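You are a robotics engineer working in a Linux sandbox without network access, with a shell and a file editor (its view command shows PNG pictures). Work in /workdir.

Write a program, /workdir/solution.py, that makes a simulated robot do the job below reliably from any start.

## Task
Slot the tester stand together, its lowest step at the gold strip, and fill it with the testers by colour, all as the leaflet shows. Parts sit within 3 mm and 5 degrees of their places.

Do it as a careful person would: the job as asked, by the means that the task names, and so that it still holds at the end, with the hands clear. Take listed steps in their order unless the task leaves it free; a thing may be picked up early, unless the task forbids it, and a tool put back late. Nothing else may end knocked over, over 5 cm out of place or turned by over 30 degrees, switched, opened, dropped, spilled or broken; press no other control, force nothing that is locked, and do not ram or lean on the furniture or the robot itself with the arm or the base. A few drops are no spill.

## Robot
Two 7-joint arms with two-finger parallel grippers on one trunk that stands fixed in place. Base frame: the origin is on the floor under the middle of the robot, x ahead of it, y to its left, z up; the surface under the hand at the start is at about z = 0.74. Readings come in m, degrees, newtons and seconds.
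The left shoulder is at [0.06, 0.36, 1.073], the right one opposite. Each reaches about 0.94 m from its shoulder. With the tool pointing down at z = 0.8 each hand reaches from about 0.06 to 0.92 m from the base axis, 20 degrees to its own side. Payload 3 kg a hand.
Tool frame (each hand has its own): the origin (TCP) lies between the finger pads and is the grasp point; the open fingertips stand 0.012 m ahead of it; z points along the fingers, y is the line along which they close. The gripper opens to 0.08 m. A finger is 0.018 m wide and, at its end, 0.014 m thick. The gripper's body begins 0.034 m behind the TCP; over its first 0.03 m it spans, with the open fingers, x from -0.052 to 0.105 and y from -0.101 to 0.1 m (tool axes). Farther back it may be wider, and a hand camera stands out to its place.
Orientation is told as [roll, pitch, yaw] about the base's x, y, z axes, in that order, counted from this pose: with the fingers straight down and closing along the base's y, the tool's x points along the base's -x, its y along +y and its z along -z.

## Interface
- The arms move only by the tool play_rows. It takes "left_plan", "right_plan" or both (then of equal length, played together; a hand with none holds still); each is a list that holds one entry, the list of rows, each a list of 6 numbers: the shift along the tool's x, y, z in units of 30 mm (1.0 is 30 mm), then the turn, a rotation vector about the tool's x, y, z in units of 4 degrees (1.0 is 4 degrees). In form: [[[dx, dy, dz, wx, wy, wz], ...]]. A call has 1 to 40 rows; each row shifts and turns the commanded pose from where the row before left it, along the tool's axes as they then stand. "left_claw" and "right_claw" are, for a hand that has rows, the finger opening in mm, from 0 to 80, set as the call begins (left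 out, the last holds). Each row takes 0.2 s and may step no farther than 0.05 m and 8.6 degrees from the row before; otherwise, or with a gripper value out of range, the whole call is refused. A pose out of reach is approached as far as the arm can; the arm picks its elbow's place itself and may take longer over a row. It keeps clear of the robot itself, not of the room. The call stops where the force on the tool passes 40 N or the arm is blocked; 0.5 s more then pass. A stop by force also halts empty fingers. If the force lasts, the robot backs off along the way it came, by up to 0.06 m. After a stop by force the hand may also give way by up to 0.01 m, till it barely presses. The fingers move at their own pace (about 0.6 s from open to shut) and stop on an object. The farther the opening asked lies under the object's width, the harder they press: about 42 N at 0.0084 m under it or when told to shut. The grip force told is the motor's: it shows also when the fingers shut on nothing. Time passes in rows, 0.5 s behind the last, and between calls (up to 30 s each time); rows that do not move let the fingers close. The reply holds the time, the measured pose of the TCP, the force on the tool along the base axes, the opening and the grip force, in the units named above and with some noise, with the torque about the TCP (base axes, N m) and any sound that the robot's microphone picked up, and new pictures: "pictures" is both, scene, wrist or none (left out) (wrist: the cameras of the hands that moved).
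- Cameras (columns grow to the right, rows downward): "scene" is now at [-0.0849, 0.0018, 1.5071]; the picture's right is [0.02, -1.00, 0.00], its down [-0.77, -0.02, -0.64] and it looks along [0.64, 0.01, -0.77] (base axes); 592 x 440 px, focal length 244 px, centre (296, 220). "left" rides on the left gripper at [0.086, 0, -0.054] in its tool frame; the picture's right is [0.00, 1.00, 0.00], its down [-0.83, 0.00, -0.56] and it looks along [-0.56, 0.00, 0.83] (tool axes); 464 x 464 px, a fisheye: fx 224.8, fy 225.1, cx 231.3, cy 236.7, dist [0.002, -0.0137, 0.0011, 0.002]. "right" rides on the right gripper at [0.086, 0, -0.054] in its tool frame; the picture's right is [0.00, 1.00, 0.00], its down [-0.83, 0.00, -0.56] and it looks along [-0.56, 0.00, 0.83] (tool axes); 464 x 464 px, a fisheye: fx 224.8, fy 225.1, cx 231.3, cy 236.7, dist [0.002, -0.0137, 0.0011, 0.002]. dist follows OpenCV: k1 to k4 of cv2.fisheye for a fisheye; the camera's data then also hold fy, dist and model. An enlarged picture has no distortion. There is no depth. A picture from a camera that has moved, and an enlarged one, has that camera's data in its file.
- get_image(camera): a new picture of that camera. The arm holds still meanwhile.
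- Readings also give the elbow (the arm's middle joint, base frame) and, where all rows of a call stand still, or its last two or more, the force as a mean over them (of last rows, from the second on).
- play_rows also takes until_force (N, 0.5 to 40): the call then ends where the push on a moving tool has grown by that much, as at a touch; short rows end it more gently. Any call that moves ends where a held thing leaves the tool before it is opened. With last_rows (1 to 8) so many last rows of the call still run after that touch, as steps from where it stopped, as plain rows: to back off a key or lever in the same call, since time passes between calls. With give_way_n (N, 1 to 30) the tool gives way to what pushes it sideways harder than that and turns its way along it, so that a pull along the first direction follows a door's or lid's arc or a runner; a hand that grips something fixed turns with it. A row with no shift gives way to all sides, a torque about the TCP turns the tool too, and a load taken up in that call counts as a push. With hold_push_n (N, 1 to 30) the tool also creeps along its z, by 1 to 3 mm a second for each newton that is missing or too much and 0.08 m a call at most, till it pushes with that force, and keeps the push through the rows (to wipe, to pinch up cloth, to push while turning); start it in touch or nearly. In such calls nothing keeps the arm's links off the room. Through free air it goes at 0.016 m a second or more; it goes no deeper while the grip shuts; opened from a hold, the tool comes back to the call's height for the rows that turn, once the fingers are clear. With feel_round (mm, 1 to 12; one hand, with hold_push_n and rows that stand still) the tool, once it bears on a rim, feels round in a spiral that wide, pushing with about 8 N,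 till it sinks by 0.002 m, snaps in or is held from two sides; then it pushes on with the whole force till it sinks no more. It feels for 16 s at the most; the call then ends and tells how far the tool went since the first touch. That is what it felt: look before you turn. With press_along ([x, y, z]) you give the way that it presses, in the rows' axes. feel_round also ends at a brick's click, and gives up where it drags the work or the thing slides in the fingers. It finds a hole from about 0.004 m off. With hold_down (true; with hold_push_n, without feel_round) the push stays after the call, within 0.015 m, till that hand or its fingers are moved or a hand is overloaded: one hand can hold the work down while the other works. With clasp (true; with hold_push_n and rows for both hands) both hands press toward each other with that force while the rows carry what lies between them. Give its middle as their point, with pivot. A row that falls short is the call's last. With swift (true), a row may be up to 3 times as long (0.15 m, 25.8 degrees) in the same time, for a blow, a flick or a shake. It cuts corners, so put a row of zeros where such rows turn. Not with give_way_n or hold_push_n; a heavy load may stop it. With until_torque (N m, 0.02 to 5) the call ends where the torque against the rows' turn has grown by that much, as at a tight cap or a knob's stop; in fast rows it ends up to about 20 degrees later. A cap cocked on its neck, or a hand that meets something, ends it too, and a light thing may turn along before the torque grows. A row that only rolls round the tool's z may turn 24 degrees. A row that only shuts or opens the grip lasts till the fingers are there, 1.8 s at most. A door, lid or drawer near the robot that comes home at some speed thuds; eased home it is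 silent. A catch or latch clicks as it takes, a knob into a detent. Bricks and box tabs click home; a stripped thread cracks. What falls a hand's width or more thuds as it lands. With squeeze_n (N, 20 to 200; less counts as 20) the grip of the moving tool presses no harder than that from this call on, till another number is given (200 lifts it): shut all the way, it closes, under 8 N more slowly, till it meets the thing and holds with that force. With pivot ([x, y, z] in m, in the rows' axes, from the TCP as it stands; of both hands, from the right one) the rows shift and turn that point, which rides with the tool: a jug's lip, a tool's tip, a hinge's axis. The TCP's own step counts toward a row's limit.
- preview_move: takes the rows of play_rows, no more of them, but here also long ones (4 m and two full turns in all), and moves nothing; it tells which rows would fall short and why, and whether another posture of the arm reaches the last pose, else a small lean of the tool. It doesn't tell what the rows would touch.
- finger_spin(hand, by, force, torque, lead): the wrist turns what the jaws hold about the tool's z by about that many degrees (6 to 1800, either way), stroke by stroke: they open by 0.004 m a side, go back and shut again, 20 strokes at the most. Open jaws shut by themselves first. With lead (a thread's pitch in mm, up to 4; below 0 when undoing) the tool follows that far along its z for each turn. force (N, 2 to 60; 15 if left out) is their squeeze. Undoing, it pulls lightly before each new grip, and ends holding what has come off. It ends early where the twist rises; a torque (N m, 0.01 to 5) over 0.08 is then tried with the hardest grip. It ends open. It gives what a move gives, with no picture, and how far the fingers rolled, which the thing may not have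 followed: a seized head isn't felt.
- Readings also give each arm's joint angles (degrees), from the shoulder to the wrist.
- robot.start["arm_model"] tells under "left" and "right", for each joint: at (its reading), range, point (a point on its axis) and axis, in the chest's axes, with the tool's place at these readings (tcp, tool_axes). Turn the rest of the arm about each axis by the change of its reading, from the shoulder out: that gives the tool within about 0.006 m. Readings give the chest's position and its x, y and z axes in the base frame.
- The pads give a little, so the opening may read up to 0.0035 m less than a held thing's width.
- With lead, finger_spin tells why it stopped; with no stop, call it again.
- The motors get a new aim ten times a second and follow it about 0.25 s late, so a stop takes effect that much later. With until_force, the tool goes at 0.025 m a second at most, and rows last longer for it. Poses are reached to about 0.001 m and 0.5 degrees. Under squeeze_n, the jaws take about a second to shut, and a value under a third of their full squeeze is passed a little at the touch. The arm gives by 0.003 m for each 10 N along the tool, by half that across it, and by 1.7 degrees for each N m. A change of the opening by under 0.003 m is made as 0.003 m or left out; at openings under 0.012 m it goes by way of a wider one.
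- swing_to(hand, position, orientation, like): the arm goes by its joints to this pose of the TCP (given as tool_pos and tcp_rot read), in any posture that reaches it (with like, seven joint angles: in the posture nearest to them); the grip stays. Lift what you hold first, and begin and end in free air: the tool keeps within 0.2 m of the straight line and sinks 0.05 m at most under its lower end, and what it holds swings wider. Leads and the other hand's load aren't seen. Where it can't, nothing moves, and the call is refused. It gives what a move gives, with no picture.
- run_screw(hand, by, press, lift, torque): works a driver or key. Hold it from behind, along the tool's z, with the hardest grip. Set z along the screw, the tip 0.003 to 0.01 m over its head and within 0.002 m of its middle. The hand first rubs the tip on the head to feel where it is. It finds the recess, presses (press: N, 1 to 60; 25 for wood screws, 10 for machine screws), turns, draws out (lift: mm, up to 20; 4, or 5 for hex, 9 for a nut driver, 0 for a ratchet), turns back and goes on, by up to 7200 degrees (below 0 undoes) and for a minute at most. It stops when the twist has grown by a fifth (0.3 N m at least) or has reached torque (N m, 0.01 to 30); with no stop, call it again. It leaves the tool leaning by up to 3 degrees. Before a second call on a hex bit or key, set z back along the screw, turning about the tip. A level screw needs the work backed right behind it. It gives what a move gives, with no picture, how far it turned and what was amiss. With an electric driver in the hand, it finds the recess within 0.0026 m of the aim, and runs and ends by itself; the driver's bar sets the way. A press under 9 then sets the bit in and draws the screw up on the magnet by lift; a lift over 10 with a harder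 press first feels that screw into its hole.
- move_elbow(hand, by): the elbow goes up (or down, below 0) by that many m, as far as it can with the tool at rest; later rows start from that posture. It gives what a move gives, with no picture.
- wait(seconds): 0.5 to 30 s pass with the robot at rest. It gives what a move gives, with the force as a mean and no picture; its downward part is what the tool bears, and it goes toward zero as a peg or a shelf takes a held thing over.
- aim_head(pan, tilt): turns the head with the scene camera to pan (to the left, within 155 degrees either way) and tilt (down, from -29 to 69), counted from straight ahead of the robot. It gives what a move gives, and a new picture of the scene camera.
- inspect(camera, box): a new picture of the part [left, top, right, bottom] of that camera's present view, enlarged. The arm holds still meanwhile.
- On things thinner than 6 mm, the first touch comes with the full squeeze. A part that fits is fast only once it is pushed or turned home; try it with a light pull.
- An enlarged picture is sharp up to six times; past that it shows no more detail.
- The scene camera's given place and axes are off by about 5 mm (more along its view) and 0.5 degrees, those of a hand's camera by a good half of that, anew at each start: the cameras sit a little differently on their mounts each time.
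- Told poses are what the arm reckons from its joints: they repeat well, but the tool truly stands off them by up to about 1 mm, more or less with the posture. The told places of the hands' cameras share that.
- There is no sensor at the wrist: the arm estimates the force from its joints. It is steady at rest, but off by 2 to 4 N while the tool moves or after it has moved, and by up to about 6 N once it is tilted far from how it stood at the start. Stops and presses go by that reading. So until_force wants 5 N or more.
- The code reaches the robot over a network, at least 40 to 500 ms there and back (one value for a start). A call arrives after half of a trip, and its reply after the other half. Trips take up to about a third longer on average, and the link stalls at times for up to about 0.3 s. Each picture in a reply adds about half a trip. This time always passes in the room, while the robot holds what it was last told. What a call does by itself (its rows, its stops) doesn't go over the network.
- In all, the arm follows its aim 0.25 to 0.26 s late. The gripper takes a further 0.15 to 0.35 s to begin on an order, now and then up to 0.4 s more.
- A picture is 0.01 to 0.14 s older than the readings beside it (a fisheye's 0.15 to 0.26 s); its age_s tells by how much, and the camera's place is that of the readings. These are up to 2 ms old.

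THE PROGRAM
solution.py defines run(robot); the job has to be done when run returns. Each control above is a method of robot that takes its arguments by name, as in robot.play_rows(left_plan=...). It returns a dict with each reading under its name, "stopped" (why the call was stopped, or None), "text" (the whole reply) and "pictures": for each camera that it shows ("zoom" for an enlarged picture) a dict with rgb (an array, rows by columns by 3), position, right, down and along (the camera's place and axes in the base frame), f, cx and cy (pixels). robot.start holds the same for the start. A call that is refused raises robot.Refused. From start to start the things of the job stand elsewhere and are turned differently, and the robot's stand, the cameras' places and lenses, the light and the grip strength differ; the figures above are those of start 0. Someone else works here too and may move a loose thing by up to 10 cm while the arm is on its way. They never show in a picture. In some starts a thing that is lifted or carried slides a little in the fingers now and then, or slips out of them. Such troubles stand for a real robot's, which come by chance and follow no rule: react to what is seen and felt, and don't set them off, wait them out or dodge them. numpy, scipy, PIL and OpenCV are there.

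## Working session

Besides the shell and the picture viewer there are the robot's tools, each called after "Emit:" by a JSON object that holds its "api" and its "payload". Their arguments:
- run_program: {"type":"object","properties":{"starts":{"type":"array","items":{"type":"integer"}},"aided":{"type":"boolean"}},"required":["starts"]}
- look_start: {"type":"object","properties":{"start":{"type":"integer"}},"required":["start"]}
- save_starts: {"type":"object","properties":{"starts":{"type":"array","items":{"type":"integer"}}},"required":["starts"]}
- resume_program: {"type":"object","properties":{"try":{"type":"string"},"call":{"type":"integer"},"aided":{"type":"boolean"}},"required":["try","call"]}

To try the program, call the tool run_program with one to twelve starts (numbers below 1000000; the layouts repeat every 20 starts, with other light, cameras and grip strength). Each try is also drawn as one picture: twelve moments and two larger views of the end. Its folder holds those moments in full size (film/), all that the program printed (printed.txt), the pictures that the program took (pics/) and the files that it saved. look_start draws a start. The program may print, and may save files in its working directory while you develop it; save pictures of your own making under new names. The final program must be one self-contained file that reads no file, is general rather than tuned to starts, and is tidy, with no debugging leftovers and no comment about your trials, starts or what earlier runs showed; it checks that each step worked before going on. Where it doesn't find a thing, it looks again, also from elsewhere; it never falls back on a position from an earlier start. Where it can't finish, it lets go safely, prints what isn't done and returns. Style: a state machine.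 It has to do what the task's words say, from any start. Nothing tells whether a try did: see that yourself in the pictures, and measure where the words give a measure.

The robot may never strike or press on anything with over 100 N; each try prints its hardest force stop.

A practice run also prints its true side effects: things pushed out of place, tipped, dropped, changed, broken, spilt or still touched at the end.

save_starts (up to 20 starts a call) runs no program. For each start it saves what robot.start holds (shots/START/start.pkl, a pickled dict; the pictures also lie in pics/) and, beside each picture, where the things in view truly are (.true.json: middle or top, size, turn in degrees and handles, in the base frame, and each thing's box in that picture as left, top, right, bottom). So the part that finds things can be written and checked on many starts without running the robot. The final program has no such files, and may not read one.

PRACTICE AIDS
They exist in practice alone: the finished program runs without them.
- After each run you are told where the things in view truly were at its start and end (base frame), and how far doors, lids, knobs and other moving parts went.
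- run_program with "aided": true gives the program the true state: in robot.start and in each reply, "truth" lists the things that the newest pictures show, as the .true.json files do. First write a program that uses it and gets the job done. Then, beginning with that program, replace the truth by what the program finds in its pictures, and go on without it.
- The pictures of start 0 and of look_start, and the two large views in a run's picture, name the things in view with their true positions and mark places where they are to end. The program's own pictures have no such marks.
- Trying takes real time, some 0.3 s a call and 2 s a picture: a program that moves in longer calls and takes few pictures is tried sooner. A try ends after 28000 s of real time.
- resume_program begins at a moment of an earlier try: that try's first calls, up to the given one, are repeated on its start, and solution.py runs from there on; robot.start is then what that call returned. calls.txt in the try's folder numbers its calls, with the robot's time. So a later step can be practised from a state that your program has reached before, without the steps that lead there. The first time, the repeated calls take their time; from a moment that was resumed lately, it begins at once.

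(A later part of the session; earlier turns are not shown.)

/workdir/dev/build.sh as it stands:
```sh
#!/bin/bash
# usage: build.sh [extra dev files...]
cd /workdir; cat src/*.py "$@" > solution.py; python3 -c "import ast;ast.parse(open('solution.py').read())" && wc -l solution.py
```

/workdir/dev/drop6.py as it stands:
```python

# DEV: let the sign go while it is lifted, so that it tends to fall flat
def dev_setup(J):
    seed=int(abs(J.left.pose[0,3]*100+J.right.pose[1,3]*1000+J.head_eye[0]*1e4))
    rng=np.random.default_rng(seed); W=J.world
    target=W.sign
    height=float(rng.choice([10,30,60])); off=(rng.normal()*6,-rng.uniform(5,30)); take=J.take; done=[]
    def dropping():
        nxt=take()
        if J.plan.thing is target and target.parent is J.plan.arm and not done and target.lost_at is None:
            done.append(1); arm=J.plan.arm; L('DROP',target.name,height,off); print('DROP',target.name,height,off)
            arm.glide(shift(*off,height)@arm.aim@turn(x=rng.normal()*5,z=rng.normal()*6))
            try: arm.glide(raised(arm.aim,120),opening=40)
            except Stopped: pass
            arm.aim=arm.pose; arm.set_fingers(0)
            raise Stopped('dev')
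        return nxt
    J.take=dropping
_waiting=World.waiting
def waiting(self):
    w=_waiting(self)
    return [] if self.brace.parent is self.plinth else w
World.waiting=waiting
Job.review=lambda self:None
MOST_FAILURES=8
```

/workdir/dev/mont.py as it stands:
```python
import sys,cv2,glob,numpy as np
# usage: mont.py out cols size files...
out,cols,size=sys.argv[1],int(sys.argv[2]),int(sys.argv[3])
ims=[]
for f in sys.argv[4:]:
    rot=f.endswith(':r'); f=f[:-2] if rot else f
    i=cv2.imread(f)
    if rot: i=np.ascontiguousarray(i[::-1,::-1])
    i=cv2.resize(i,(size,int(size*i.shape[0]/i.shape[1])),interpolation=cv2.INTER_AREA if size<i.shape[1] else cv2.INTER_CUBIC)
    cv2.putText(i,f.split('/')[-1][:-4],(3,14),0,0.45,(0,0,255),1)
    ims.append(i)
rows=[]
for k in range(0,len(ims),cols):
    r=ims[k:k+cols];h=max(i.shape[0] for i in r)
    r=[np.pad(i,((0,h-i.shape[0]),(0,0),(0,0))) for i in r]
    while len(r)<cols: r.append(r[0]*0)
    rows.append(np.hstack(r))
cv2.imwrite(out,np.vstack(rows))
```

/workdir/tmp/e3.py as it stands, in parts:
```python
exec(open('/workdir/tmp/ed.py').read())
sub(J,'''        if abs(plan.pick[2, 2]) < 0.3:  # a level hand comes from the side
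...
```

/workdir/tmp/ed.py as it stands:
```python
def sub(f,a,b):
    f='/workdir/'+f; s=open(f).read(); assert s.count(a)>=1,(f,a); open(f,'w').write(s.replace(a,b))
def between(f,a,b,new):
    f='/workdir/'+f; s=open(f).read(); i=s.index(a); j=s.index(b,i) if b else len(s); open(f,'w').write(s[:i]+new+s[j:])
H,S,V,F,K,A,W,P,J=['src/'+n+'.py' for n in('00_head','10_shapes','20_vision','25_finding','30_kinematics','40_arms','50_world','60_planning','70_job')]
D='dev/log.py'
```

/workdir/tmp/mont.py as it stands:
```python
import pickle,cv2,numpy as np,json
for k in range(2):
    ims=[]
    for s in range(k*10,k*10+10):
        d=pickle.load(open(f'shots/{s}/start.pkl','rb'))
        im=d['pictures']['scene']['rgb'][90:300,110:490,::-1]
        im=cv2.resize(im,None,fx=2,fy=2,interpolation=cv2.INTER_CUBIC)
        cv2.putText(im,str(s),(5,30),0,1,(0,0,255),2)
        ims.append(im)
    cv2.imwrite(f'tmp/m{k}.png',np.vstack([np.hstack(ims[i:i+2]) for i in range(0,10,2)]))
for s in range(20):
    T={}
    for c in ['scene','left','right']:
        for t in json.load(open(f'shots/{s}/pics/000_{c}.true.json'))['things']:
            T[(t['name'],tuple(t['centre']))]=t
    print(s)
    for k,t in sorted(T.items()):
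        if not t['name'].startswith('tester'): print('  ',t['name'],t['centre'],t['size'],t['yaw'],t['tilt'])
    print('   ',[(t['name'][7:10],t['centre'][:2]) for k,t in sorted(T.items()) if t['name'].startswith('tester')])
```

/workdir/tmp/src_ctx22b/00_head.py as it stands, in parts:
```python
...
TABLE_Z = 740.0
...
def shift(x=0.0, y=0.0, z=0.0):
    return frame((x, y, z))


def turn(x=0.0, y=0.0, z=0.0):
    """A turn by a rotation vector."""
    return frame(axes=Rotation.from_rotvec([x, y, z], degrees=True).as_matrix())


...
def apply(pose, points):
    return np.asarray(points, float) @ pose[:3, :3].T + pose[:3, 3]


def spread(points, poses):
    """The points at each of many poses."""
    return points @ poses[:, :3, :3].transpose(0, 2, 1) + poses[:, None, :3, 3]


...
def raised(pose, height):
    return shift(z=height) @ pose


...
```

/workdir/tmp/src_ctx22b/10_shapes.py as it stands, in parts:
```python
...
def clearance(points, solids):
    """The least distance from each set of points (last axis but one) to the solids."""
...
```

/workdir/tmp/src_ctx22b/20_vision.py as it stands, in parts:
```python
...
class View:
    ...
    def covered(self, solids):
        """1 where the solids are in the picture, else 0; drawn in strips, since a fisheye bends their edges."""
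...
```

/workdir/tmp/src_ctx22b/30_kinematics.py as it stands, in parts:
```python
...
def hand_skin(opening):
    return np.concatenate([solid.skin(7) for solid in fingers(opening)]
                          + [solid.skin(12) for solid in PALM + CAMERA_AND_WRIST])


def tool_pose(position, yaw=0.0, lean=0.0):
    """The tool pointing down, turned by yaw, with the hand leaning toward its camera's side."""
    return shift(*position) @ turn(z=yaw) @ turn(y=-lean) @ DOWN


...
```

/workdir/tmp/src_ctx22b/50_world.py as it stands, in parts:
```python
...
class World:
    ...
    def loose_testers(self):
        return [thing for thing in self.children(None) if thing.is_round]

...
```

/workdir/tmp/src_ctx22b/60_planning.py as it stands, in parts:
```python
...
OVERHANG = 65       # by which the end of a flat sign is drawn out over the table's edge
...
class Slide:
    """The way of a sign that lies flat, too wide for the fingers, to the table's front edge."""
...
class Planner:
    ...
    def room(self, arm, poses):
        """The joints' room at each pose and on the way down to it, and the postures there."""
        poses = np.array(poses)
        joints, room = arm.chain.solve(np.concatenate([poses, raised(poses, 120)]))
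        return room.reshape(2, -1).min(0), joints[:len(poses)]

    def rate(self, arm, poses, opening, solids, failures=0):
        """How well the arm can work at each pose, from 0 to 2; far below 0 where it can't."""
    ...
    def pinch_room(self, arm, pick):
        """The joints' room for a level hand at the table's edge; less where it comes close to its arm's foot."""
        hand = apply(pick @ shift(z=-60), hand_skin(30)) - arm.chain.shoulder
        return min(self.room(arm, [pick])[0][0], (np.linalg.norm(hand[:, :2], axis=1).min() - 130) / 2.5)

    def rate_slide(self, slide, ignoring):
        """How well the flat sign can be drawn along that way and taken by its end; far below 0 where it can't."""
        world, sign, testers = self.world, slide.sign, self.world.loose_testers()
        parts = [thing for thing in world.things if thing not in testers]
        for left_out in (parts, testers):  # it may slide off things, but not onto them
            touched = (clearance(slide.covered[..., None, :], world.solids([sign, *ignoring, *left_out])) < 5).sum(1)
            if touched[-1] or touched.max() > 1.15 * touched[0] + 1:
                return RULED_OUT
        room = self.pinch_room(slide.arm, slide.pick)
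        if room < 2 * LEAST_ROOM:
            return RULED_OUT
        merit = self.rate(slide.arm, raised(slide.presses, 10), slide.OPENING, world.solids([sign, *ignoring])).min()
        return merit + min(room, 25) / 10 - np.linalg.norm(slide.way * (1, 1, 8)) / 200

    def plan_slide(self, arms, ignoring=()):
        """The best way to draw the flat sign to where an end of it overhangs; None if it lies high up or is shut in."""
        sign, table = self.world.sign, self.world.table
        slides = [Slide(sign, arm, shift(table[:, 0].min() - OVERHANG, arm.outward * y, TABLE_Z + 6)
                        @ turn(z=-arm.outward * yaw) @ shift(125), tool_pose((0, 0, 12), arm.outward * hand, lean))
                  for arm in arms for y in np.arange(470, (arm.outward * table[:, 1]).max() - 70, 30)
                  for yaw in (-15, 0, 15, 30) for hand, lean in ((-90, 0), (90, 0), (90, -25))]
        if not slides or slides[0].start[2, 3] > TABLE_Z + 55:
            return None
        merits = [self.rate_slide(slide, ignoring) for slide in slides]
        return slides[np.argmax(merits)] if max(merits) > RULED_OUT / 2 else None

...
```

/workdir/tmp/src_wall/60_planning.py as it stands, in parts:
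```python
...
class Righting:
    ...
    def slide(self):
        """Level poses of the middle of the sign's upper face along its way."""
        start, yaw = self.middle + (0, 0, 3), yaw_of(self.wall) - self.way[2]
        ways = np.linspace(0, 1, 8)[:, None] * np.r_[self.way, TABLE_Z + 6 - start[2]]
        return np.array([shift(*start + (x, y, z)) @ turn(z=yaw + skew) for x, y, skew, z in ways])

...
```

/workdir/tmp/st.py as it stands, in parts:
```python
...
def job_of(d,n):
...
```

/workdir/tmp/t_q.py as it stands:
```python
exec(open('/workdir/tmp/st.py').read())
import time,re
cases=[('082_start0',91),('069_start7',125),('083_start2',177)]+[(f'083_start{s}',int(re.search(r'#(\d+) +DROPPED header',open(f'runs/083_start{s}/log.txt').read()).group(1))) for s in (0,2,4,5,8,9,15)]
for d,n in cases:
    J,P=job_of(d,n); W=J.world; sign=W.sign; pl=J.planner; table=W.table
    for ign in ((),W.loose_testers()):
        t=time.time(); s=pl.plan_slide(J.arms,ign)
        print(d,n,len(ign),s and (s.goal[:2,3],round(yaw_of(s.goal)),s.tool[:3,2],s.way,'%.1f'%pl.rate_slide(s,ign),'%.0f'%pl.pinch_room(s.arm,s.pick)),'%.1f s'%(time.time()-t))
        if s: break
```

Emit:
{"api": "run_program", "payload": {"starts": [2,9,15,0,10,12,13,14,16,17,18,19], "aided": true}}

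```text
start 2: the program ran to its end; ended at 823 s after 416 calls; force stops 0; side effects: none; picture: runs/084_start2/film.png
truly, at the start (base frame, m): stand plinth middle [0.591, 0.016, 0.753], turned -101.0 degrees; stepped cheek middle [0.59, -0.181, 0.82], turned 2.0 degrees; stepped cheek middle [0.592, -0.231, 0.82], turned 2.0 degrees; cross brace middle [0.594, -0.281, 0.766], turned 2.0 degrees; header sign middle [0.596, -0.331, 0.801], turned 2.0 degrees; tester pot middle [0.433, -0.407, 0.76], turned -12.0 degrees; tester pot middle [0.34, 0.242, 0.76], turned -74.0 degrees; tester pot middle [0.373, -0.21, 0.76], turned 105.0 degrees; pot shelf middle [0.589, 0.322, 0.746], turned -1.0 degrees; tester dropper middle [0.413, 0.209, 0.784], turned -92.0 degrees; tester dropper middle [0.642, -0.395, 0.784], turned -61.0 degrees; tester dropper middle [0.346, -0.117, 0.784], turned 28.0 degrees; tester dropper middle [0.413, -0.121, 0.784], turned 5.0 degrees; bottle shelf middle [0.589, 0.222, 0.746], turned 2.0 degrees; tester spray middle [0.41, -0.046, 0.784], turned -177.0 degrees; tester spray middle [0.513, -0.436, 0.784], turned -116.0 degrees
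truly, at the end (base frame, m): stand plinth middle [0.591, 0.016, 0.753], turned -101.0 degrees; stepped cheek middle [0.618, 0.12, 0.826], turned -11.0 degrees; stepped cheek middle [0.575, -0.091, 0.826], turned -11.0 degrees; cross brace middle [0.601, 0.014, 0.797], turned -101.0 degrees; header sign middle [0.682, -0.003, 0.92], turned 78.0 degrees; tester pot middle [0.538, 0.092, 0.81], turned -174.0 degrees; tester pot middle [0.525, 0.029, 0.81], turned -89.0 degrees; tester pot middle [0.513, -0.034, 0.81], turned -104.0 degrees; pot shelf middle [0.525, 0.029, 0.792], turned 79.0 degrees; tester dropper middle [0.596, 0.09, 0.866], turned 91.0 degrees; tester dropper middle [0.586, 0.041, 0.866], turned -136.0 degrees; tester dropper middle [0.576, -0.008, 0.866], turned 104.0 degrees; tester dropper middle [0.566, -0.057, 0.866], turned 5.0 degrees; bottle shelf middle [0.639, 0.005, 0.856], turned 79.0 degrees; tester spray middle [0.654, 0.079, 0.898], turned -113.0 degrees; tester spray middle [0.644, 0.03, 0.898], turned 157.0 degrees
DROP header sign 10.0 (0.32520380033874235, -29.53329202249706)
The stand is built and filled.

start 9: the program ran to its end; ended at 1129 s after 626 calls; force stops 0; side effects: none; picture: runs/084_start9/film.png
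truly, at the start (base frame, m): stand plinth middle [0.808, 0.091, 0.753], turned -180.0 degrees; stepped cheek middle [0.716, -0.075, 0.82], turned 4.0 degrees; stepped cheek middle [0.72, -0.125, 0.82], turned 4.0 degrees; cross brace middle [0.724, -0.175, 0.766], turned 4.0 degrees; header sign middle [0.728, -0.225, 0.801], turned 4.0 degrees; tester pot middle [0.516, 0.09, 0.76], turned -132.0 degrees; tester pot middle [0.487, 0.007, 0.76], turned 178.0 degrees; tester pot middle [0.444, -0.285, 0.76], turned -24.0 degrees; pot shelf middle [0.695, 0.414, 0.746], turned -179.0 degrees; tester dropper middle [0.483, 0.214, 0.784], turned -97.0 degrees; tester dropper middle [0.499, -0.166, 0.784], turned -85.0 degrees; tester dropper middle [0.603, 0.026, 0.784], turned 42.0 degrees; tester dropper middle [0.429, -0.185, 0.784], turned -3.0 degrees; bottle shelf middle [0.697, 0.323, 0.746], turned 2.0 degrees; tester spray middle [0.425, 0.384, 0.784], turned -59.0 degrees; tester spray middle [0.438, -0.101, 0.784], turned 62.0 degrees
truly, at the end (base frame, m): stand plinth middle [0.731, 0.124, 0.753], turned 179.0 degrees; stepped cheek middle [0.839, 0.117, 0.826], turned -91.0 degrees; stepped cheek middle [0.623, 0.121, 0.826], turned -91.0 degrees; cross brace middle [0.731, 0.114, 0.797], turned -1.0 degrees; header sign middle [0.729, 0.032, 0.92], turned 179.0 degrees; tester pot middle [0.797, 0.19, 0.81], turned 137.0 degrees; tester pot middle [0.733, 0.191, 0.81], turned -171.0 degrees; tester pot middle [0.669, 0.192, 0.81], turned -43.0 degrees; pot shelf middle [0.733, 0.191, 0.792], turned 179.0 degrees; tester dropper middle [0.806, 0.134, 0.866], turned 7.0 degrees; tester dropper middle [0.756, 0.135, 0.866], turned -74.0 degrees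; tester dropper middle [0.707, 0.135, 0.866], turned -74.0 degrees; tester dropper middle [0.657, 0.136, 0.866], turned -17.0 degrees; bottle shelf middle [0.731, 0.075, 0.856], turned -1.0 degrees; tester spray middle [0.806, 0.074, 0.898], turned -18.0 degrees; tester spray middle [0.756, 0.075, 0.898], turned 46.0 degrees
DROP header sign 10.0 (1.744154297516069, -13.640867425501078)
The stand is built and filled.

start 15: the program ran to its end; ended at 1120 s after 498 calls; force stops 0; side effects: none; picture: runs/084_start15/film.png
truly, at the start (base frame, m): stand plinth middle [0.504, -0.08, 0.753], turned 2.0 degrees; stepped cheek middle [0.505, -0.282, 0.82], turned -17.0 degrees; stepped cheek middle [0.49, -0.329, 0.82], turned -17.0 degrees; cross brace middle [0.476, -0.377, 0.766], turned -17.0 degrees; header sign middle [0.461, -0.425, 0.801], turned -17.0 degrees; tester pot middle [0.253, -0.436, 0.76], turned -91.0 degrees; tester pot middle [0.346, 0.42, 0.76], turned -59.0 degrees; tester pot middle [0.309, -0.031, 0.76], turned -87.0 degrees; pot shelf middle [0.468, 0.262, 0.746], turned 0.0 degrees; tester dropper middle [0.242, 0.158, 0.784], turned -177.0 degrees; tester dropper middle [0.234, -0.135, 0.784], turned 7.0 degrees; tester dropper middle [0.315, 0.054, 0.784], turned 140.0 degrees; tester dropper middle [0.481, 0.084, 0.784], turned -7.0 degrees; bottle shelf middle [0.485, 0.17, 0.746], turned 0.0 degrees; tester spray middle [0.311, -0.147, 0.784], turned 138.0 degrees; tester spray middle [0.242, -0.274, 0.784], turned -106.0 degrees
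truly, at the end (base frame, m): stand plinth middle [0.504, -0.08, 0.753], turned 2.0 degrees; stepped cheek middle [0.396, -0.079, 0.826], turned 92.0 degrees; stepped cheek middle [0.612, -0.071, 0.826], turned 92.0 degrees; cross brace middle [0.504, -0.07, 0.797], turned 2.0 degrees; header sign middle [0.501, 0.012, 0.92], turned -178.0 degrees; tester pot middle [0.443, -0.15, 0.81], turned -119.0 degrees; tester pot middle [0.507, -0.148, 0.81], turned -160.0 degrees; tester pot middle [0.571, -0.146, 0.81], turned -13.0 degrees; pot shelf middle [0.507, -0.148, 0.792], turned 2.0 degrees; tester dropper middle [0.431, -0.093, 0.866], turned -175.0 degrees; tester dropper middle [0.481, -0.091, 0.866], turned -100.0 degrees; tester dropper middle [0.531, -0.09, 0.866], turned -131.0 degrees; tester dropper middle [0.58, -0.088, 0.866], turned -143.0 degrees; bottle shelf middle [0.503, -0.032, 0.856], turned 2.0 degrees; tester spray middle [0.429, -0.034, 0.898], turned 50.0 degrees; tester spray middle [0.479, -0.033, 0.898], turned 163.0 degrees
DROP header sign 10.0 (1.8735058035678718, -19.390330461487054)
The stand is built and filled.

start 0: the program ran to its end; ended at 948 s after 547 calls; force stops 0; side effects: none; picture: runs/084_start0/film.png
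truly, at the start (base frame, m): stand plinth middle [0.588, -0.025, 0.753], turned -7.0 degrees; stepped cheek middle [0.635, -0.192, 0.82], turned 0.0 degrees; stepped cheek middle [0.634, -0.242, 0.82], turned 0.0 degrees; cross brace middle [0.634, -0.292, 0.766], turned 0.0 degrees; header sign middle [0.634, -0.342, 0.801], turned 0.0 degrees; tester pot middle [0.379, -0.223, 0.76], turned 20.0 degrees; tester pot middle [0.343, 0.102, 0.76], turned 78.0 degrees; tester pot middle [0.343, -0.374, 0.76], turned -153.0 degrees; pot shelf middle [0.561, 0.3, 0.746], turned 3.0 degrees; tester dropper middle [0.482, 0.5, 0.784], turned 134.0 degrees; tester dropper middle [0.405, -0.32, 0.784], turned -160.0 degrees; tester dropper middle [0.408, 0.093, 0.784], turned 99.0 degrees; tester dropper middle [0.409, -0.04, 0.784], turned -175.0 degrees; bottle shelf middle [0.566, 0.216, 0.746], turned 0.0 degrees; tester spray middle [0.394, 0.018, 0.784], turned -60.0 degrees; tester spray middle [0.588, -0.447, 0.784], turned 37.0 degrees
truly, at the end (base frame, m): stand plinth middle [0.588, -0.025, 0.753], turned -7.0 degrees; stepped cheek middle [0.482, -0.007, 0.826], turned 83.0 degrees; stepped cheek middle [0.696, -0.034, 0.826], turned 83.0 degrees; cross brace middle [0.59, -0.015, 0.797], turned -7.0 degrees; header sign middle [0.599, 0.066, 0.92], turned -7.0 degrees; tester pot middle [0.515, -0.085, 0.81], turned -77.0 degrees; tester pot middle [0.579, -0.093, 0.81], turned 83.0 degrees; tester pot middle [0.643, -0.1, 0.81], turned -148.0 degrees; pot shelf middle [0.58, -0.093, 0.792], turned -7.0 degrees; tester dropper middle [0.513, -0.027, 0.866], turned -92.0 degrees; tester dropper middle [0.563, -0.034, 0.866], turned 118.0 degrees;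 tester dropper middle [0.612, -0.04, 0.866], turned 179.0 degrees; tester dropper middle [0.661, -0.046, 0.866], turned -140.0 degrees; bottle shelf middle [0.594, 0.022, 0.856], turned -7.0 degrees; tester spray middle [0.519, 0.032, 0.898], turned 8.0 degrees; tester spray middle [0.569, 0.025, 0.898], turned -45.0 degrees
DROP header sign 30.0 (1.3992752567384583, -15.178481761711996)
The stand is built and filled.

start 10: the program ran to its end; ended at 909 s after 502 calls; force stops 0; side effects: none; picture: runs/084_start10/film.png
truly, at the start (base frame, m): stand plinth middle [0.689, -0.013, 0.753], turned 91.0 degrees; stepped cheek middle [0.58, -0.213, 0.82], turned 12.0 degrees; stepped cheek middle [0.59, -0.262, 0.82], turned 12.0 degrees; cross brace middle [0.6, -0.311, 0.766], turned 12.0 degrees; header sign middle [0.61, -0.36, 0.801], turned 12.0 degrees; tester pot middle [0.444, 0.029, 0.76], turned -44.0 degrees; tester pot middle [0.327, 0.27, 0.76], turned 157.0 degrees; tester pot middle [0.371, -0.28, 0.76], turned 45.0 degrees; pot shelf middle [0.574, 0.282, 0.746], turned -3.0 degrees; tester dropper middle [0.374, 0.118, 0.784], turned -102.0 degrees; tester dropper middle [0.401, -0.143, 0.784], turned -132.0 degrees; tester dropper middle [0.412, 0.317, 0.784], turned 114.0 degrees; tester dropper middle [0.375, 0.025, 0.784], turned -34.0 degrees; bottle shelf middle [0.568, 0.186, 0.746], turned -7.0 degrees; tester spray middle [0.419, 0.408, 0.784], turned -136.0 degrees; tester spray middle [0.329, -0.039, 0.784], turned -11.0 degrees
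truly, at the end (base frame, m): stand plinth middle [0.613, -0.013, 0.753], turned 92.0 degrees; stepped cheek middle [0.613, -0.121, 0.826], turned -178.0 degrees; stepped cheek middle [0.604, 0.095, 0.826], turned -178.0 degrees; cross brace middle [0.604, -0.013, 0.797], turned 92.0 degrees; header sign middle [0.522, -0.017, 0.92], turned 92.0 degrees; tester pot middle [0.684, -0.074, 0.81], turned 123.0 degrees; tester pot middle [0.681, -0.011, 0.81], turned 171.0 degrees; tester pot middle [0.678, 0.053, 0.81], turned 44.0 degrees; pot shelf middle [0.681, -0.01, 0.792], turned -88.0 degrees; tester dropper middle [0.627, -0.087, 0.866], turned 21.0 degrees; tester dropper middle [0.624, -0.038, 0.866], turned 122.0 degrees; tester dropper middle [0.623, 0.012, 0.866], turned 116.0 degrees; tester dropper middle [0.621, 0.063, 0.866], turned -65.0 degrees; bottle shelf middle [0.565, -0.015, 0.856], turned -87.0 degrees; tester spray middle [0.568, -0.09, 0.898], turned -164.0 degrees; tester spray middle [0.566, -0.04, 0.898], turned -9.0 degrees
DROP header sign 10.0 (3.560617121715695, -22.120786808363036)
The stand is built and filled.

start 12: the program ran to its end; ended at 944 s after 528 calls; force stops 0; side effects: none; picture: runs/084_start12/film.png
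truly, at the start (base frame, m): stand plinth middle [0.711, -0.055, 0.753], turned -94.0 degrees; stepped cheek middle [0.73, -0.243, 0.82], turned -2.0 degrees; stepped cheek middle [0.728, -0.293, 0.82], turned -2.0 degrees; cross brace middle [0.726, -0.343, 0.766], turned -2.0 degrees; header sign middle [0.724, -0.393, 0.801], turned -2.0 degrees; tester pot middle [0.524, -0.293, 0.76], turned 112.0 degrees; tester pot middle [0.514, 0.035, 0.76], turned 54.0 degrees; tester pot middle [0.684, -0.507, 0.76], turned -111.0 degrees; pot shelf middle [0.685, 0.255, 0.746], turned 0.0 degrees; tester dropper middle [0.5, 0.396, 0.784], turned -51.0 degrees; tester dropper middle [0.437, -0.289, 0.784], turned 110.0 degrees; tester dropper middle [0.463, 0.254, 0.784], turned -34.0 degrees; tester dropper middle [0.514, -0.08, 0.784], turned 135.0 degrees; bottle shelf middle [0.642, 0.162, 0.746], turned -10.0 degrees; tester spray middle [0.47, 0.142, 0.784], turned 156.0 degrees; tester spray middle [0.433, -0.36, 0.784], turned 166.0 degrees
truly, at the end (base frame, m): stand plinth middle [0.711, -0.055, 0.753], turned -93.0 degrees; stepped cheek middle [0.723, 0.053, 0.826], turned -3.0 degrees; stepped cheek middle [0.71, -0.163, 0.826], turned -3.0 degrees; cross brace middle [0.721, -0.055, 0.797], turned 87.0 degrees; header sign middle [0.803, -0.06, 0.92], turned 87.0 degrees; tester pot middle [0.649, 0.013, 0.81], turned 20.0 degrees; tester pot middle [0.644, -0.051, 0.81], turned 63.0 degrees; tester pot middle [0.64, -0.115, 0.81], turned -115.0 degrees; pot shelf middle [0.644, -0.051, 0.792], turned 87.0 degrees; tester dropper middle [0.705, 0.021, 0.866], turned 39.0 degrees; tester dropper middle [0.702, -0.029, 0.866], turned -46.0 degrees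; tester dropper middle [0.7, -0.08, 0.866], turned 110.0 degrees; tester dropper middle [0.697, -0.13, 0.866], turned 70.0 degrees; bottle shelf middle [0.759, -0.058, 0.856], turned 87.0 degrees; tester spray middle [0.764, 0.017, 0.898], turned -102.0 degrees; tester spray middle [0.761, -0.033, 0.898], turned -11.0 degrees
DROP header sign 10.0 (-4.585854170266305, -13.038888615008938)
The stand is built and filled.

start 13: the program ran to its end; ended at 270 s after 124 calls; force stops 0; side effects: none; picture: runs/084_start13/film.png
truly, at the start (base frame, m): stand plinth middle [0.71, -0.075, 0.753], turned -81.0 degrees; stepped cheek middle [0.722, -0.32, 0.82], turned -6.0 degrees; stepped cheek middle [0.717, -0.37, 0.82], turned -6.0 degrees; cross brace middle [0.711, -0.419, 0.766], turned -6.0 degrees; header sign middle [0.706, -0.469, 0.801], turned -6.0 degrees; tester pot middle [0.512, -0.014, 0.76], turned 21.0 degrees; tester pot middle [0.497, 0.091, 0.76], turned 13.0 degrees; tester pot middle [0.5, -0.361, 0.76], turned 24.0 degrees; pot shelf middle [0.663, 0.244, 0.746], turned 15.0 degrees; tester dropper middle [0.505, 0.246, 0.784], turned -178.0 degrees; tester dropper middle [0.5, -0.433, 0.784], turned -113.0 degrees; tester dropper middle [0.493, 0.176, 0.784], turned 131.0 degrees; tester dropper middle [0.441, 0.119, 0.784], turned -85.0 degrees; bottle shelf middle [0.691, 0.127, 0.746], turned -3.0 degrees; tester spray middle [0.462, -0.263, 0.784], turned 93.0 degrees; tester spray middle [0.478, -0.142, 0.784], turned 78.0 degrees
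truly, at the end (base frame, m): stand plinth middle [0.695, -0.074, 0.753], turned -81.0 degrees; stepped cheek middle [0.683, 0.033, 0.826], turned 9.0 degrees; stepped cheek middle [0.717, -0.18, 0.826], turned 9.0 degrees; cross brace middle [0.712, -0.419, 0.766], turned -6.0 degrees; header sign middle [0.72, -0.375, 0.777], turned -6.0 degrees; tester pot middle [0.512, -0.014, 0.76], turned 21.0 degrees; tester pot middle [0.497, 0.091, 0.76], turned 13.0 degrees; tester pot middle [0.5, -0.361, 0.76], turned 24.0 degrees; pot shelf middle [0.663, 0.244, 0.746], turned 15.0 degrees; tester dropper middle [0.505, 0.246, 0.784], turned -178.0 degrees; tester dropper middle [0.5, -0.433, 0.784], turned -113.0 degrees; tester dropper middle [0.493, 0.176, 0.784], turned 131.0 degrees; tester dropper middle [0.441, 0.119, 0.784], turned -85.0 degrees; bottle shelf middle [0.691, 0.127, 0.746], turned -3.0 degrees; tester spray middle [0.462, -0.263, 0.784], turned 93.0 degrees; tester spray middle [0.478, -0.142, 0.784], turned 78.0 degrees
DROP header sign 10.0 (13.344344642660044, -9.184885786638592)
Not done: cross brace, pot shelf, middle shelf, top shelf, header sign, pink spray, purple spray, teal spray, black spray, brown dropper, red dropper, orange dropper, blue dropper, white pot, yellow pot, green pot

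start 14: the program ran to its end; ended at 1005 s after 550 calls; force stops 0; side effects: none; picture: runs/084_start14/film.png
truly, at the start (base frame, m): stand plinth middle [0.649, -0.038, 0.753], turned -92.0 degrees; stepped cheek middle [0.65, -0.238, 0.82], turned 6.0 degrees; stepped cheek middle [0.655, -0.288, 0.82], turned 6.0 degrees; cross brace middle [0.66, -0.338, 0.766], turned 6.0 degrees; header sign middle [0.665, -0.388, 0.801], turned 6.0 degrees; tester pot middle [0.461, -0.042, 0.76], turned -29.0 degrees; tester pot middle [0.484, 0.047, 0.76], turned -168.0 degrees; tester pot middle [0.411, -0.292, 0.76], turned -173.0 degrees; pot shelf middle [0.611, 0.235, 0.746], turned 10.0 degrees; tester dropper middle [0.433, 0.419, 0.784], turned -33.0 degrees; tester dropper middle [0.44, -0.413, 0.784], turned 98.0 degrees; tester dropper middle [0.447, 0.126, 0.784], turned -22.0 degrees; tester dropper middle [0.398, -0.003, 0.784], turned -102.0 degrees; bottle shelf middle [0.652, 0.144, 0.746], turned 0.0 degrees; tester spray middle [0.632, 0.437, 0.784], turned 58.0 degrees; tester spray middle [0.437, -0.208, 0.784], turned -48.0 degrees
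truly, at the end (base frame, m): stand plinth middle [0.649, -0.038, 0.753], turned -92.0 degrees; stepped cheek middle [0.658, 0.069, 0.826], turned -2.0 degrees; stepped cheek middle [0.651, -0.146, 0.826], turned -2.0 degrees; cross brace middle [0.659, -0.039, 0.797], turned 88.0 degrees; header sign middle [0.741, -0.041, 0.92], turned 88.0 degrees; tester pot middle [0.584, 0.028, 0.81], turned -31.0 degrees; tester pot middle [0.581, -0.036, 0.81], turned -158.0 degrees; tester pot middle [0.58, -0.101, 0.81], turned 18.0 degrees; pot shelf middle [0.582, -0.036, 0.792], turned -92.0 degrees; tester dropper middle [0.641, 0.037, 0.866], turned 115.0 degrees; tester dropper middle [0.639, -0.012, 0.866], turned -39.0 degrees; tester dropper middle [0.639, -0.063, 0.866], turned -26.0 degrees; tester dropper middle [0.638, -0.113, 0.866], turned 163.0 degrees; bottle shelf middle [0.639, -0.038, 0.824], turned 88.0 degrees; tester spray middle [0.7, 0.036, 0.898], turned 131.0 degrees; tester spray middle [0.698, -0.014, 0.898], turned 160.0 degrees
DROP header sign 30.0 (-14.025672993284577, -23.56723960914781)
The stand is built and filled.

start 16: the program ran to its end; ended at 459 s after 202 calls; force stops 1, the hardest at 40 N; side effects: none; picture: runs/084_start16/film.png
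truly, at the start (base frame, m): stand plinth middle [0.768, 0.037, 0.753], turned -180.0 degrees; stepped cheek middle [0.704, -0.121, 0.82], turned -2.0 degrees; stepped cheek middle [0.702, -0.171, 0.82], turned -2.0 degrees; cross brace middle [0.701, -0.22, 0.766], turned -2.0 degrees; header sign middle [0.699, -0.27, 0.801], turned -2.0 degrees; tester pot middle [0.556, -0.395, 0.76], turned 82.0 degrees; tester pot middle [0.468, 0.466, 0.76], turned 118.0 degrees; tester pot middle [0.484, -0.215, 0.76], turned -113.0 degrees; pot shelf middle [0.619, 0.316, 0.746], turned 4.0 degrees; tester dropper middle [0.459, 0.318, 0.784], turned 90.0 degrees; tester dropper middle [0.754, -0.406, 0.784], turned 74.0 degrees; tester dropper middle [0.524, -0.011, 0.784], turned -178.0 degrees; tester dropper middle [0.464, -0.329, 0.784], turned -68.0 degrees; bottle shelf middle [0.658, 0.207, 0.746], turned 6.0 degrees; tester spray middle [0.578, 0.064, 0.784], turned -34.0 degrees; tester spray middle [0.579, -0.045, 0.784], turned 157.0 degrees
truly, at the end (base frame, m): stand plinth middle [0.693, 0.036, 0.753], turned 179.0 degrees; stepped cheek middle [0.801, 0.029, 0.826], turned -91.0 degrees; stepped cheek middle [0.585, 0.034, 0.826], turned -91.0 degrees; cross brace middle [0.7, -0.22, 0.766], turned -2.0 degrees; header sign middle [0.696, -0.18, 0.778], turned -2.0 degrees; tester pot middle [0.556, -0.395, 0.76], turned 82.0 degrees; tester pot middle [0.468, 0.466, 0.76], turned 118.0 degrees; tester pot middle [0.484, -0.215, 0.76], turned -113.0 degrees; pot shelf middle [0.619, 0.316, 0.746], turned 4.0 degrees; tester dropper middle [0.459, 0.318, 0.784], turned 90.0 degrees; tester dropper middle [0.754, -0.406, 0.784], turned 74.0 degrees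; tester dropper middle [0.445, 0.176, 0.784], turned 92.0 degrees; tester dropper middle [0.464, -0.329, 0.784], turned -68.0 degrees; bottle shelf middle [0.658, 0.207, 0.746], turned 6.0 degrees; tester spray middle [0.495, 0.574, 0.784], turned -49.0 degrees; tester spray middle [0.645, -0.45, 0.784], turned -8.0 degrees
DROP header sign 30.0 (6.893072347316534, -5.146670807768384)
Not done: cross brace, pot shelf, middle shelf, top shelf, header sign, pink spray, purple spray, teal spray, black spray, brown dropper, red dropper, orange dropper, blue dropper, white pot, yellow pot, green pot

start 17: the program ran to its end; ended at 844 s after 494 calls; force stops 0; side effects: none; picture: runs/084_start17/film.png
truly, at the start (base frame, m): stand plinth middle [0.503, -0.039, 0.753], turned -94.0 degrees; stepped cheek middle [0.602, -0.226, 0.82], turned -1.0 degrees; stepped cheek middle [0.601, -0.276, 0.82], turned -1.0 degrees; cross brace middle [0.6, -0.326, 0.766], turned -1.0 degrees; header sign middle [0.6, -0.376, 0.801], turned -1.0 degrees; tester pot middle [0.328, -0.224, 0.76], turned 41.0 degrees; tester pot middle [0.268, 0.221, 0.76], turned 18.0 degrees; tester pot middle [0.354, -0.375, 0.76], turned -47.0 degrees; pot shelf middle [0.471, 0.265, 0.746], turned 3.0 degrees; tester dropper middle [0.29, 0.123, 0.784], turned 20.0 degrees; tester dropper middle [0.387, -0.3, 0.784], turned 150.0 degrees; tester dropper middle [0.295, 0.35, 0.784], turned -6.0 degrees; tester dropper middle [0.258, -0.144, 0.784], turned 39.0 degrees; bottle shelf middle [0.471, 0.184, 0.746], turned 0.0 degrees; tester spray middle [0.291, -0.043, 0.784], turned -90.0 degrees; tester spray middle [0.341, -0.445, 0.784], turned -4.0 degrees
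truly, at the end (base frame, m): stand plinth middle [0.503, -0.039, 0.753], turned -94.0 degrees; stepped cheek middle [0.516, 0.068, 0.826], turned -4.0 degrees; stepped cheek middle [0.499, -0.147, 0.826], turned -4.0 degrees; cross brace middle [0.513, -0.039, 0.797], turned 86.0 degrees; header sign middle [0.594, -0.046, 0.92], turned 86.0 degrees; tester pot middle [0.44, 0.029, 0.81], turned 51.0 degrees; tester pot middle [0.435, -0.034, 0.81], turned -49.0 degrees; tester pot middle [0.431, -0.099, 0.81], turned 156.0 degrees; pot shelf middle [0.435, -0.034, 0.792], turned -94.0 degrees; tester dropper middle [0.497, 0.037, 0.866], turned -14.0 degrees; tester dropper middle [0.493, -0.013, 0.866], turned -37.0 degrees; tester dropper middle [0.49, -0.062, 0.866], turned 154.0 degrees; tester dropper middle [0.486, -0.113, 0.866], turned 76.0 degrees; bottle shelf middle [0.55, -0.043, 0.856], turned 86.0 degrees; tester spray middle [0.555, 0.032, 0.898], turned 85.0 degrees; tester spray middle [0.552, -0.018, 0.898], turned -143.0 degrees
DROP header sign 60.0 (7.187239305208433, -19.93339051386441)
The stand is built and filled.

start 18: the program ran to its end; ended at 217 s after 109 calls; force stops 0; side effects: none; picture: runs/084_start18/film.png
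truly, at the start (base frame, m): stand plinth middle [0.611, 0.053, 0.753], turned -91.0 degrees; stepped cheek middle [0.599, -0.161, 0.82], turned 5.0 degrees; stepped cheek middle [0.603, -0.211, 0.82], turned 5.0 degrees; cross brace middle [0.607, -0.261, 0.766], turned 5.0 degrees; header sign middle [0.612, -0.31, 0.801], turned 5.0 degrees; tester pot middle [0.379, -0.019, 0.76], turned -38.0 degrees; tester pot middle [0.425, 0.202, 0.76], turned -33.0 degrees; tester pot middle [0.393, -0.205, 0.76], turned -125.0 degrees; pot shelf middle [0.603, 0.349, 0.746], turned 2.0 degrees; tester dropper middle [0.358, 0.268, 0.784], turned 36.0 degrees; tester dropper middle [0.458, -0.38, 0.784], turned 132.0 degrees; tester dropper middle [0.425, 0.341, 0.784], turned 88.0 degrees; tester dropper middle [0.374, -0.113, 0.784], turned 41.0 degrees; bottle shelf middle [0.613, 0.259, 0.746], turned 0.0 degrees; tester spray middle [0.441, 0.28, 0.784], turned 103.0 degrees; tester spray middle [0.37, 0.127, 0.784], turned 140.0 degrees
truly, at the end (base frame, m): stand plinth middle [0.611, 0.053, 0.753], turned -91.0 degrees; stepped cheek middle [0.617, 0.161, 0.826], turned -1.0 degrees; stepped cheek middle [0.615, -0.055, 0.826], turned -1.0 degrees; cross brace middle [0.607, -0.26, 0.766], turned 5.0 degrees; header sign middle [0.639, -0.349, 0.758], turned 11.0 degrees; tester pot middle [0.379, -0.019, 0.76], turned -38.0 degrees; tester pot middle [0.425, 0.202, 0.76], turned -33.0 degrees; tester pot middle [0.393, -0.205, 0.76], turned -125.0 degrees; pot shelf middle [0.603, 0.349, 0.746], turned 2.0 degrees; tester dropper middle [0.358, 0.268, 0.784], turned 36.0 degrees; tester dropper middle [0.458, -0.38, 0.784], turned 132.0 degrees; tester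 dropper middle [0.425, 0.341, 0.784], turned 88.0 degrees; tester dropper middle [0.374, -0.113, 0.784], turned 41.0 degrees; bottle shelf middle [0.613, 0.259, 0.746], turned 0.0 degrees; tester spray middle [0.441, 0.28, 0.784], turned 103.0 degrees; tester spray middle [0.37, 0.127, 0.784], turned 140.0 degrees
DROP header sign 30.0 (-7.5445240025978, -5.7454361611179126)
Not done: cross brace, pot shelf, middle shelf, top shelf, header sign, pink spray, purple spray, teal spray, black spray, brown dropper, red dropper, orange dropper, blue dropper, white pot, yellow pot, green pot

start 19: the program ran to its end; ended at 855 s after 425 calls; force stops 0; side effects: none; picture: runs/084_start19/film.png
truly, at the start (base frame, m): stand plinth middle [0.615, -0.019, 0.753], turned -174.0 degrees; stepped cheek middle [0.666, -0.229, 0.82], turned -14.0 degrees; stepped cheek middle [0.654, -0.277, 0.82], turned -14.0 degrees; cross brace middle [0.641, -0.326, 0.766], turned -14.0 degrees; header sign middle [0.629, -0.374, 0.801], turned -14.0 degrees; tester pot middle [0.398, -0.136, 0.76], turned 6.0 degrees; tester pot middle [0.416, 0.016, 0.76], turned -90.0 degrees; tester pot middle [0.342, -0.062, 0.76], turned -79.0 degrees; pot shelf middle [0.559, 0.32, 0.746], turned -2.0 degrees; tester dropper middle [0.401, 0.388, 0.784], turned 81.0 degrees; tester dropper middle [0.352, -0.405, 0.784], turned -149.0 degrees; tester dropper middle [0.402, 0.45, 0.784], turned -168.0 degrees; tester dropper middle [0.423, -0.278, 0.784], turned -61.0 degrees; bottle shelf middle [0.556, 0.221, 0.746], turned 3.0 degrees; tester spray middle [0.399, 0.125, 0.784], turned -10.0 degrees; tester spray middle [0.349, 0.201, 0.784], turned 22.0 degrees
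truly, at the end (base frame, m): stand plinth middle [0.615, -0.019, 0.753], turned -174.0 degrees; stepped cheek middle [0.723, -0.012, 0.826], turned -84.0 degrees; stepped cheek middle [0.509, -0.036, 0.826], turned -84.0 degrees; cross brace middle [0.617, -0.029, 0.797], turned -174.0 degrees; header sign middle [0.626, -0.11, 0.92], turned 6.0 degrees; tester pot middle [0.672, 0.055, 0.81], turned -63.0 degrees; tester pot middle [0.608, 0.048, 0.81], turned -161.0 degrees; tester pot middle [0.545, 0.041, 0.81], turned -46.0 degrees; pot shelf middle [0.608, 0.049, 0.792], turned 6.0 degrees; tester dropper middle [0.689, 0.0, 0.866], turned 117.0 degrees; tester dropper middle [0.639, -0.005, 0.866], turned -16.0 degrees; tester dropper middle [0.59, -0.01, 0.866], turned -102.0 degrees; tester dropper middle [0.54, -0.016, 0.866], turned -44.0 degrees; bottle shelf middle [0.621, -0.066, 0.856], turned 6.0 degrees; tester spray middle [0.696, -0.058, 0.898], turned 71.0 degrees; tester spray middle [0.646, -0.063, 0.898], turned 88.0 degrees
DROP header sign 10.0 (-4.6272979264726555, -6.3522791349428465)
The stand is built and filled.
```

```bash
cd /workdir; for s in 18 13 16; do echo "== $s"; grep -v "fit " runs/084_start$s/log.txt | grep -E "STATE|DROP|STOP|REFUSED" | awk '/ DROP header/{c++} c>=1' | grep -v "STATE choose" | cut -c1-150 | uniq | head -22; done; for s in 2 9 15 0 10 12 14 17 19; do echo $s $(grep -c "STATE draw_sign" runs/084_start$s/log.txt) $(grep -c "STATE pinch_sign" runs/084_start$s/log.txt); done; python3 dev/mont.py tmp/m.png 3 600 runs/084_start18/film/11* runs/084_start13/film/11* runs/084_start16/film/11*
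```

```text
== 18
128.4 #78 DROP header sign 30.0 (-7.5445240025978, -5.7454361611179126)
132.1 #81 STATE recover
133.7 #82 STATE failed header sign
133.7 #82 STATE search
147.2 #91    DROPPED header sign True [ 628.  -297.1  770.8  -11.5  134.5 -106.4]
147.2 #91 STATE failed header sign
147.2 #91 STATE search
183.3 #100    DROPPED header sign True [ 628.1 -297.   770.9  103.     8.8    9.3]
183.3 #100 STATE failed header sign
183.3 #100 STATE search
217.1 #109    DROPPED header sign True [ 628.1 -297.1  770.7  -11.6  134.5 -106.4]
217.1 #109 STATE failed header sign
217.1 #109 STATE finish
217.1 #109 STATE report
== 13
170.5 #93 DROP header sign 10.0 (13.344344642660044, -9.184885786638592)
174.1 #96 STATE recover
175.8 #97 STATE failed header sign
175.8 #97 STATE search
189.1 #106    DROPPED header sign True [ 712.6 -428.2  792.8 -105.4    5.6   -4.2]
189.1 #106 STATE failed header sign
189.1 #106 STATE search
231.0 #115    DROPPED header sign True [ 712.3 -428.2  792.2    7.3  140.   106.9]
231.0 #115 STATE failed header sign
231.0 #115 STATE search
270.1 #124    DROPPED header sign True [ 712.4 -428.3  792.4    7.4  140.3  106.6]
270.1 #124 STATE failed header sign
270.1 #124 STATE finish
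270.1 #124 STATE report
== 16
349.8 #171 DROP header sign 30.0 (6.893072347316534, -5.146670807768384)
354.0 #174 STATE recover
355.8 #175 STATE failed header sign
355.8 #175 STATE search
371.3 #184    DROPPED header sign True [ 693.9 -233.   792.7 -104.6    1.9   -1.5]
371.3 #184 STATE failed header sign
371.3 #184 STATE search
414.0 #193    DROPPED header sign True [ 694.1 -233.2  793.4    2.6  142.6  107.6]
414.0 #193 STATE failed header sign
414.0 #193 STATE search
458.2 #202    DROPPED header sign True [ 694.1 -233.   793.5    2.6  142.7  107.6]
458.2 #202 STATE failed header sign
458.2 #202 STATE finish
458.2 #202 STATE report
2 0 0
9 2 1
15 1 1
0 2 1
10 1 1
12 2 1
14 1 1
17 1 1
19 0 0
```

View /workdir/tmp/m.png

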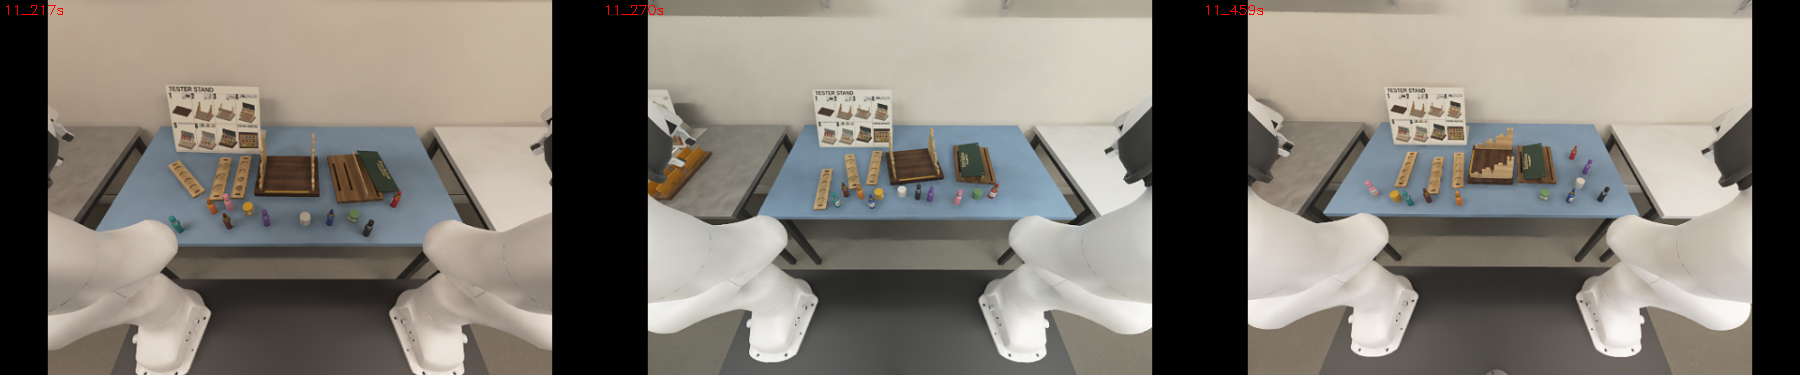

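```bash
cd /workdir; cat > tmp/t_r.py <<'E'
exec(open('/workdir/tmp/st.py').read())
import collections
for d,n in (('084_start18',91),('084_start13',106),('084_start16',184)):
    J,P=job_of(d,n); W=J.world; sign=W.sign; pl=J.planner; table=W.table; arm=J.right
    solids=W.solids([sign,*W.loose_testers()]); print(d,apply(sign.pose,(0,0,55)),table.min(0),'plan',pl.plan_slide(J.arms),pl.plan_slide(J.arms,W.loose_testers()) is not None)
    k=0
    for y in np.arange(470,-table[:,1].min()-70,30):
      for yaw in (0,15,30):
        for hand,lean in ((90,-25),):
            s=Slide(sign,arm,shift(table[:,0].min()-OVERHANG,arm.outward*y,TABLE_Z+6)@turn(z=-arm.outward*yaw)@shift(125),tool_pose((0,0,12),arm.outward*hand,lean))
            pr=pl.pinch_room(arm,s.pick)
            if pr<10: continue
            k+=1
            if k%2: continue
            touched=(clearance(s.covered[...,None,:],solids)<5).sum(1)
            print(' ',y,yaw,'%.0f'%pr,touched,clearance(spread(hand_skin(70),raised(s.presses,10)),solids).round()[:5],pl.room(arm,s.presses)[0].min().round())
E
python3 tmp/t_r.py | cut -c1-160
```

```text
084_start18 [ 638.5 -349.6  758.3] [ 300. -626.] plan None False
084_start13 [ 718.1 -375.5  778.1] [ 396. -778.] plan None False
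  530.0 30 17 [312 283 238 191 143  90  35   3] [28. 14. -3. -3. -3.] 31.0
  560.0 30 21 [312 283 239 190 135  83  33   2] [28. 10. -3. -3.  8.] 33.0
  590.0 15 18 [312 288 241 161  93  44  13   0] [28.  4. -0. 13.  8.] 38.0
  620.0 0 15 [312 288 211 111  40   0   0   0] [28. -1. 15. 14. 29.] 43.0
  620.0 30 20 [312 284 236 165  98  50  11   0] [28.  3. -3. 13.  8.] 39.0
  650.0 15 22 [312 288 215 118  50   7   0   0] [28. -3. 11. 13. 23.] 46.0
  680.0 0 24 [312 288 180  68   0   0   0   0] [28. -0. 18. 24. 61.] 48.0
  680.0 30 15 [312 285 215 122  57  15   0   0] [28. -2.  8. 13. 19.] 46.0
084_start16 [ 695.9 -179.8  778.8] [ 404. -622.] plan None False
  530.0 30 17 [312 276 187  94  32   1   0   0] [29. -2. 19. 16. 34.] 32.0
```

```bash
cd /workdir; python3 - <<'E'
exec(open('/workdir/tmp/ed.py').read())
sub(P,'''        merit = self.rate(slide.arm, raised(slide.presses, 10), slide.OPENING, world.solids([sign, *ignoring])).min()
''','''        tall = world.solids([sign, world.rack, world.brace, *ignoring])  # the hand rides over what the sign lies on
        merit = self.rate(slide.arm, slide.presses, slide.OPENING, tall).min()
''')
sub(P,'''        slides = [Slide(sign, arm, shift(table[:, 0].min() - OVERHANG, arm.outward * y, TABLE_Z + 6)
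                        @ turn(z=-arm.outward * yaw) @ shift(125), tool_pose((0, 0, 12), arm.outward * hand, lean))
                  for arm in arms for y in np.arange(470, (arm.outward * table[:, 1]).max() - 70, 30)
                  for yaw in (-15, 0, 15, 30) for hand, lean in ((-90, 0), (90, 0), (90, -25))]
''','''        front = table[:, 0].min()
        slides = [Slide(sign, arm, shift(front - OVERHANG + 125 * np.cos(np.radians(yaw)), arm.outward * y, TABLE_Z + 6)
                        @ turn(z=-arm.outward * yaw), tool_pose((0, 0, 12), arm.outward * hand, lean))
                  for arm in arms for y in np.arange((arm.outward * table[:, 1]).max() - 60, 400, -25)
                  for yaw in (-15, 0, 15, 30) for hand, lean in ((-90, 0), (90, 0), (90, -25))]
''')
E
awk 'length>120' src/*; sed -i "s/^cases=\[/cases=[('084_start18',91),('084_start13',106),('084_start16',184),/" tmp/t_q.py; python3 tmp/t_q.py | cut -c1-160 | grep -v " 0 None"; dev/build.sh dev/log.py dev/drop6.py
```

```text
084_start18 91 11 (array([ 343.3, -566. ]), 30, array([-0. ,  0.4, -0.9]), array([-295.3, -216.4,   19. ]), '2.4', '28') 1.6 s
084_start13 106 0 (array([ 456., -718.]), 0, array([ 0.,  0., -1.]), array([-262.1, -342.5,    6. ]), '1.9', '21') 0.9 s
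084_start16 184 11 (array([ 447.3, -512. ]), 30, array([-0. ,  0.4, -0.9]), array([-248.6, -332.2,   32.1]), '1.9', '23') 4.2 s
082_start0 91 11 (array([ 351.7, -614. ]), 15, array([-0. ,  0.4, -0.9]), array([-314.7, -354.9,   15. ]), '1.9', '23') 3.7 s
069_start7 125 0 (array([ 487.3, -529. ]), 30, array([-0. ,  0.4, -0.9]), array([-310.7, -138.3,   34.9]), '2.3', '28') 1.4 s
083_start2 177 0 (array([ 343.7, -622. ]), 15, array([-0. ,  0.4, -0.9]), array([  1.9, -62.8,   4.8]), '3.9', '25') 1.4 s
083_start0 91 11 (array([ 351.7, -614. ]), 15, array([-0. ,  0.4, -0.9]), array([-285.9, -167.4,   19.9]), '2.6', '24') 1.8 s
083_start2 92 11 (array([ 343.7, -622. ]), 15, array([-0. ,  0.4, -0.9]), array([-243.8, -212.6,   12.1]), '2.8', '25') 1.9 s
083_start4 92 0 (array([ 351.7, -605. ]), 15, array([-0. ,  0.4, -0.9]), array([-286.2, -172.7,   11.5]), '2.5', '23') 2.7 s
083_start5 93 0 (array([ 351.7, -626. ]), 15, array([-0. ,  0.4, -0.9]), array([-293.2, -169.3,   21.8]), '2.6', '26') 1.9 s
083_start8 92 11 (array([ 339.7, -628. ]), 15, array([-0. ,  0.4, -0.9]), array([-275.3, -188.7,   21.8]), '2.6', '26') 2.3 s
083_start9 158 11 (array([ 439.3, -526. ]), 30, array([-0. ,  0.4, -0.9]), array([-294.3, -256.3,   30.4]), '2.0', '23') 1.7 s
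083_start15 93 0 (array([ 252., -670.]), 0, array([-0. ,  0.4, -0.9]), array([-209.1, -235.1,   17.1]), '2.3', '23') 0.9 s
2541 solution.py
```

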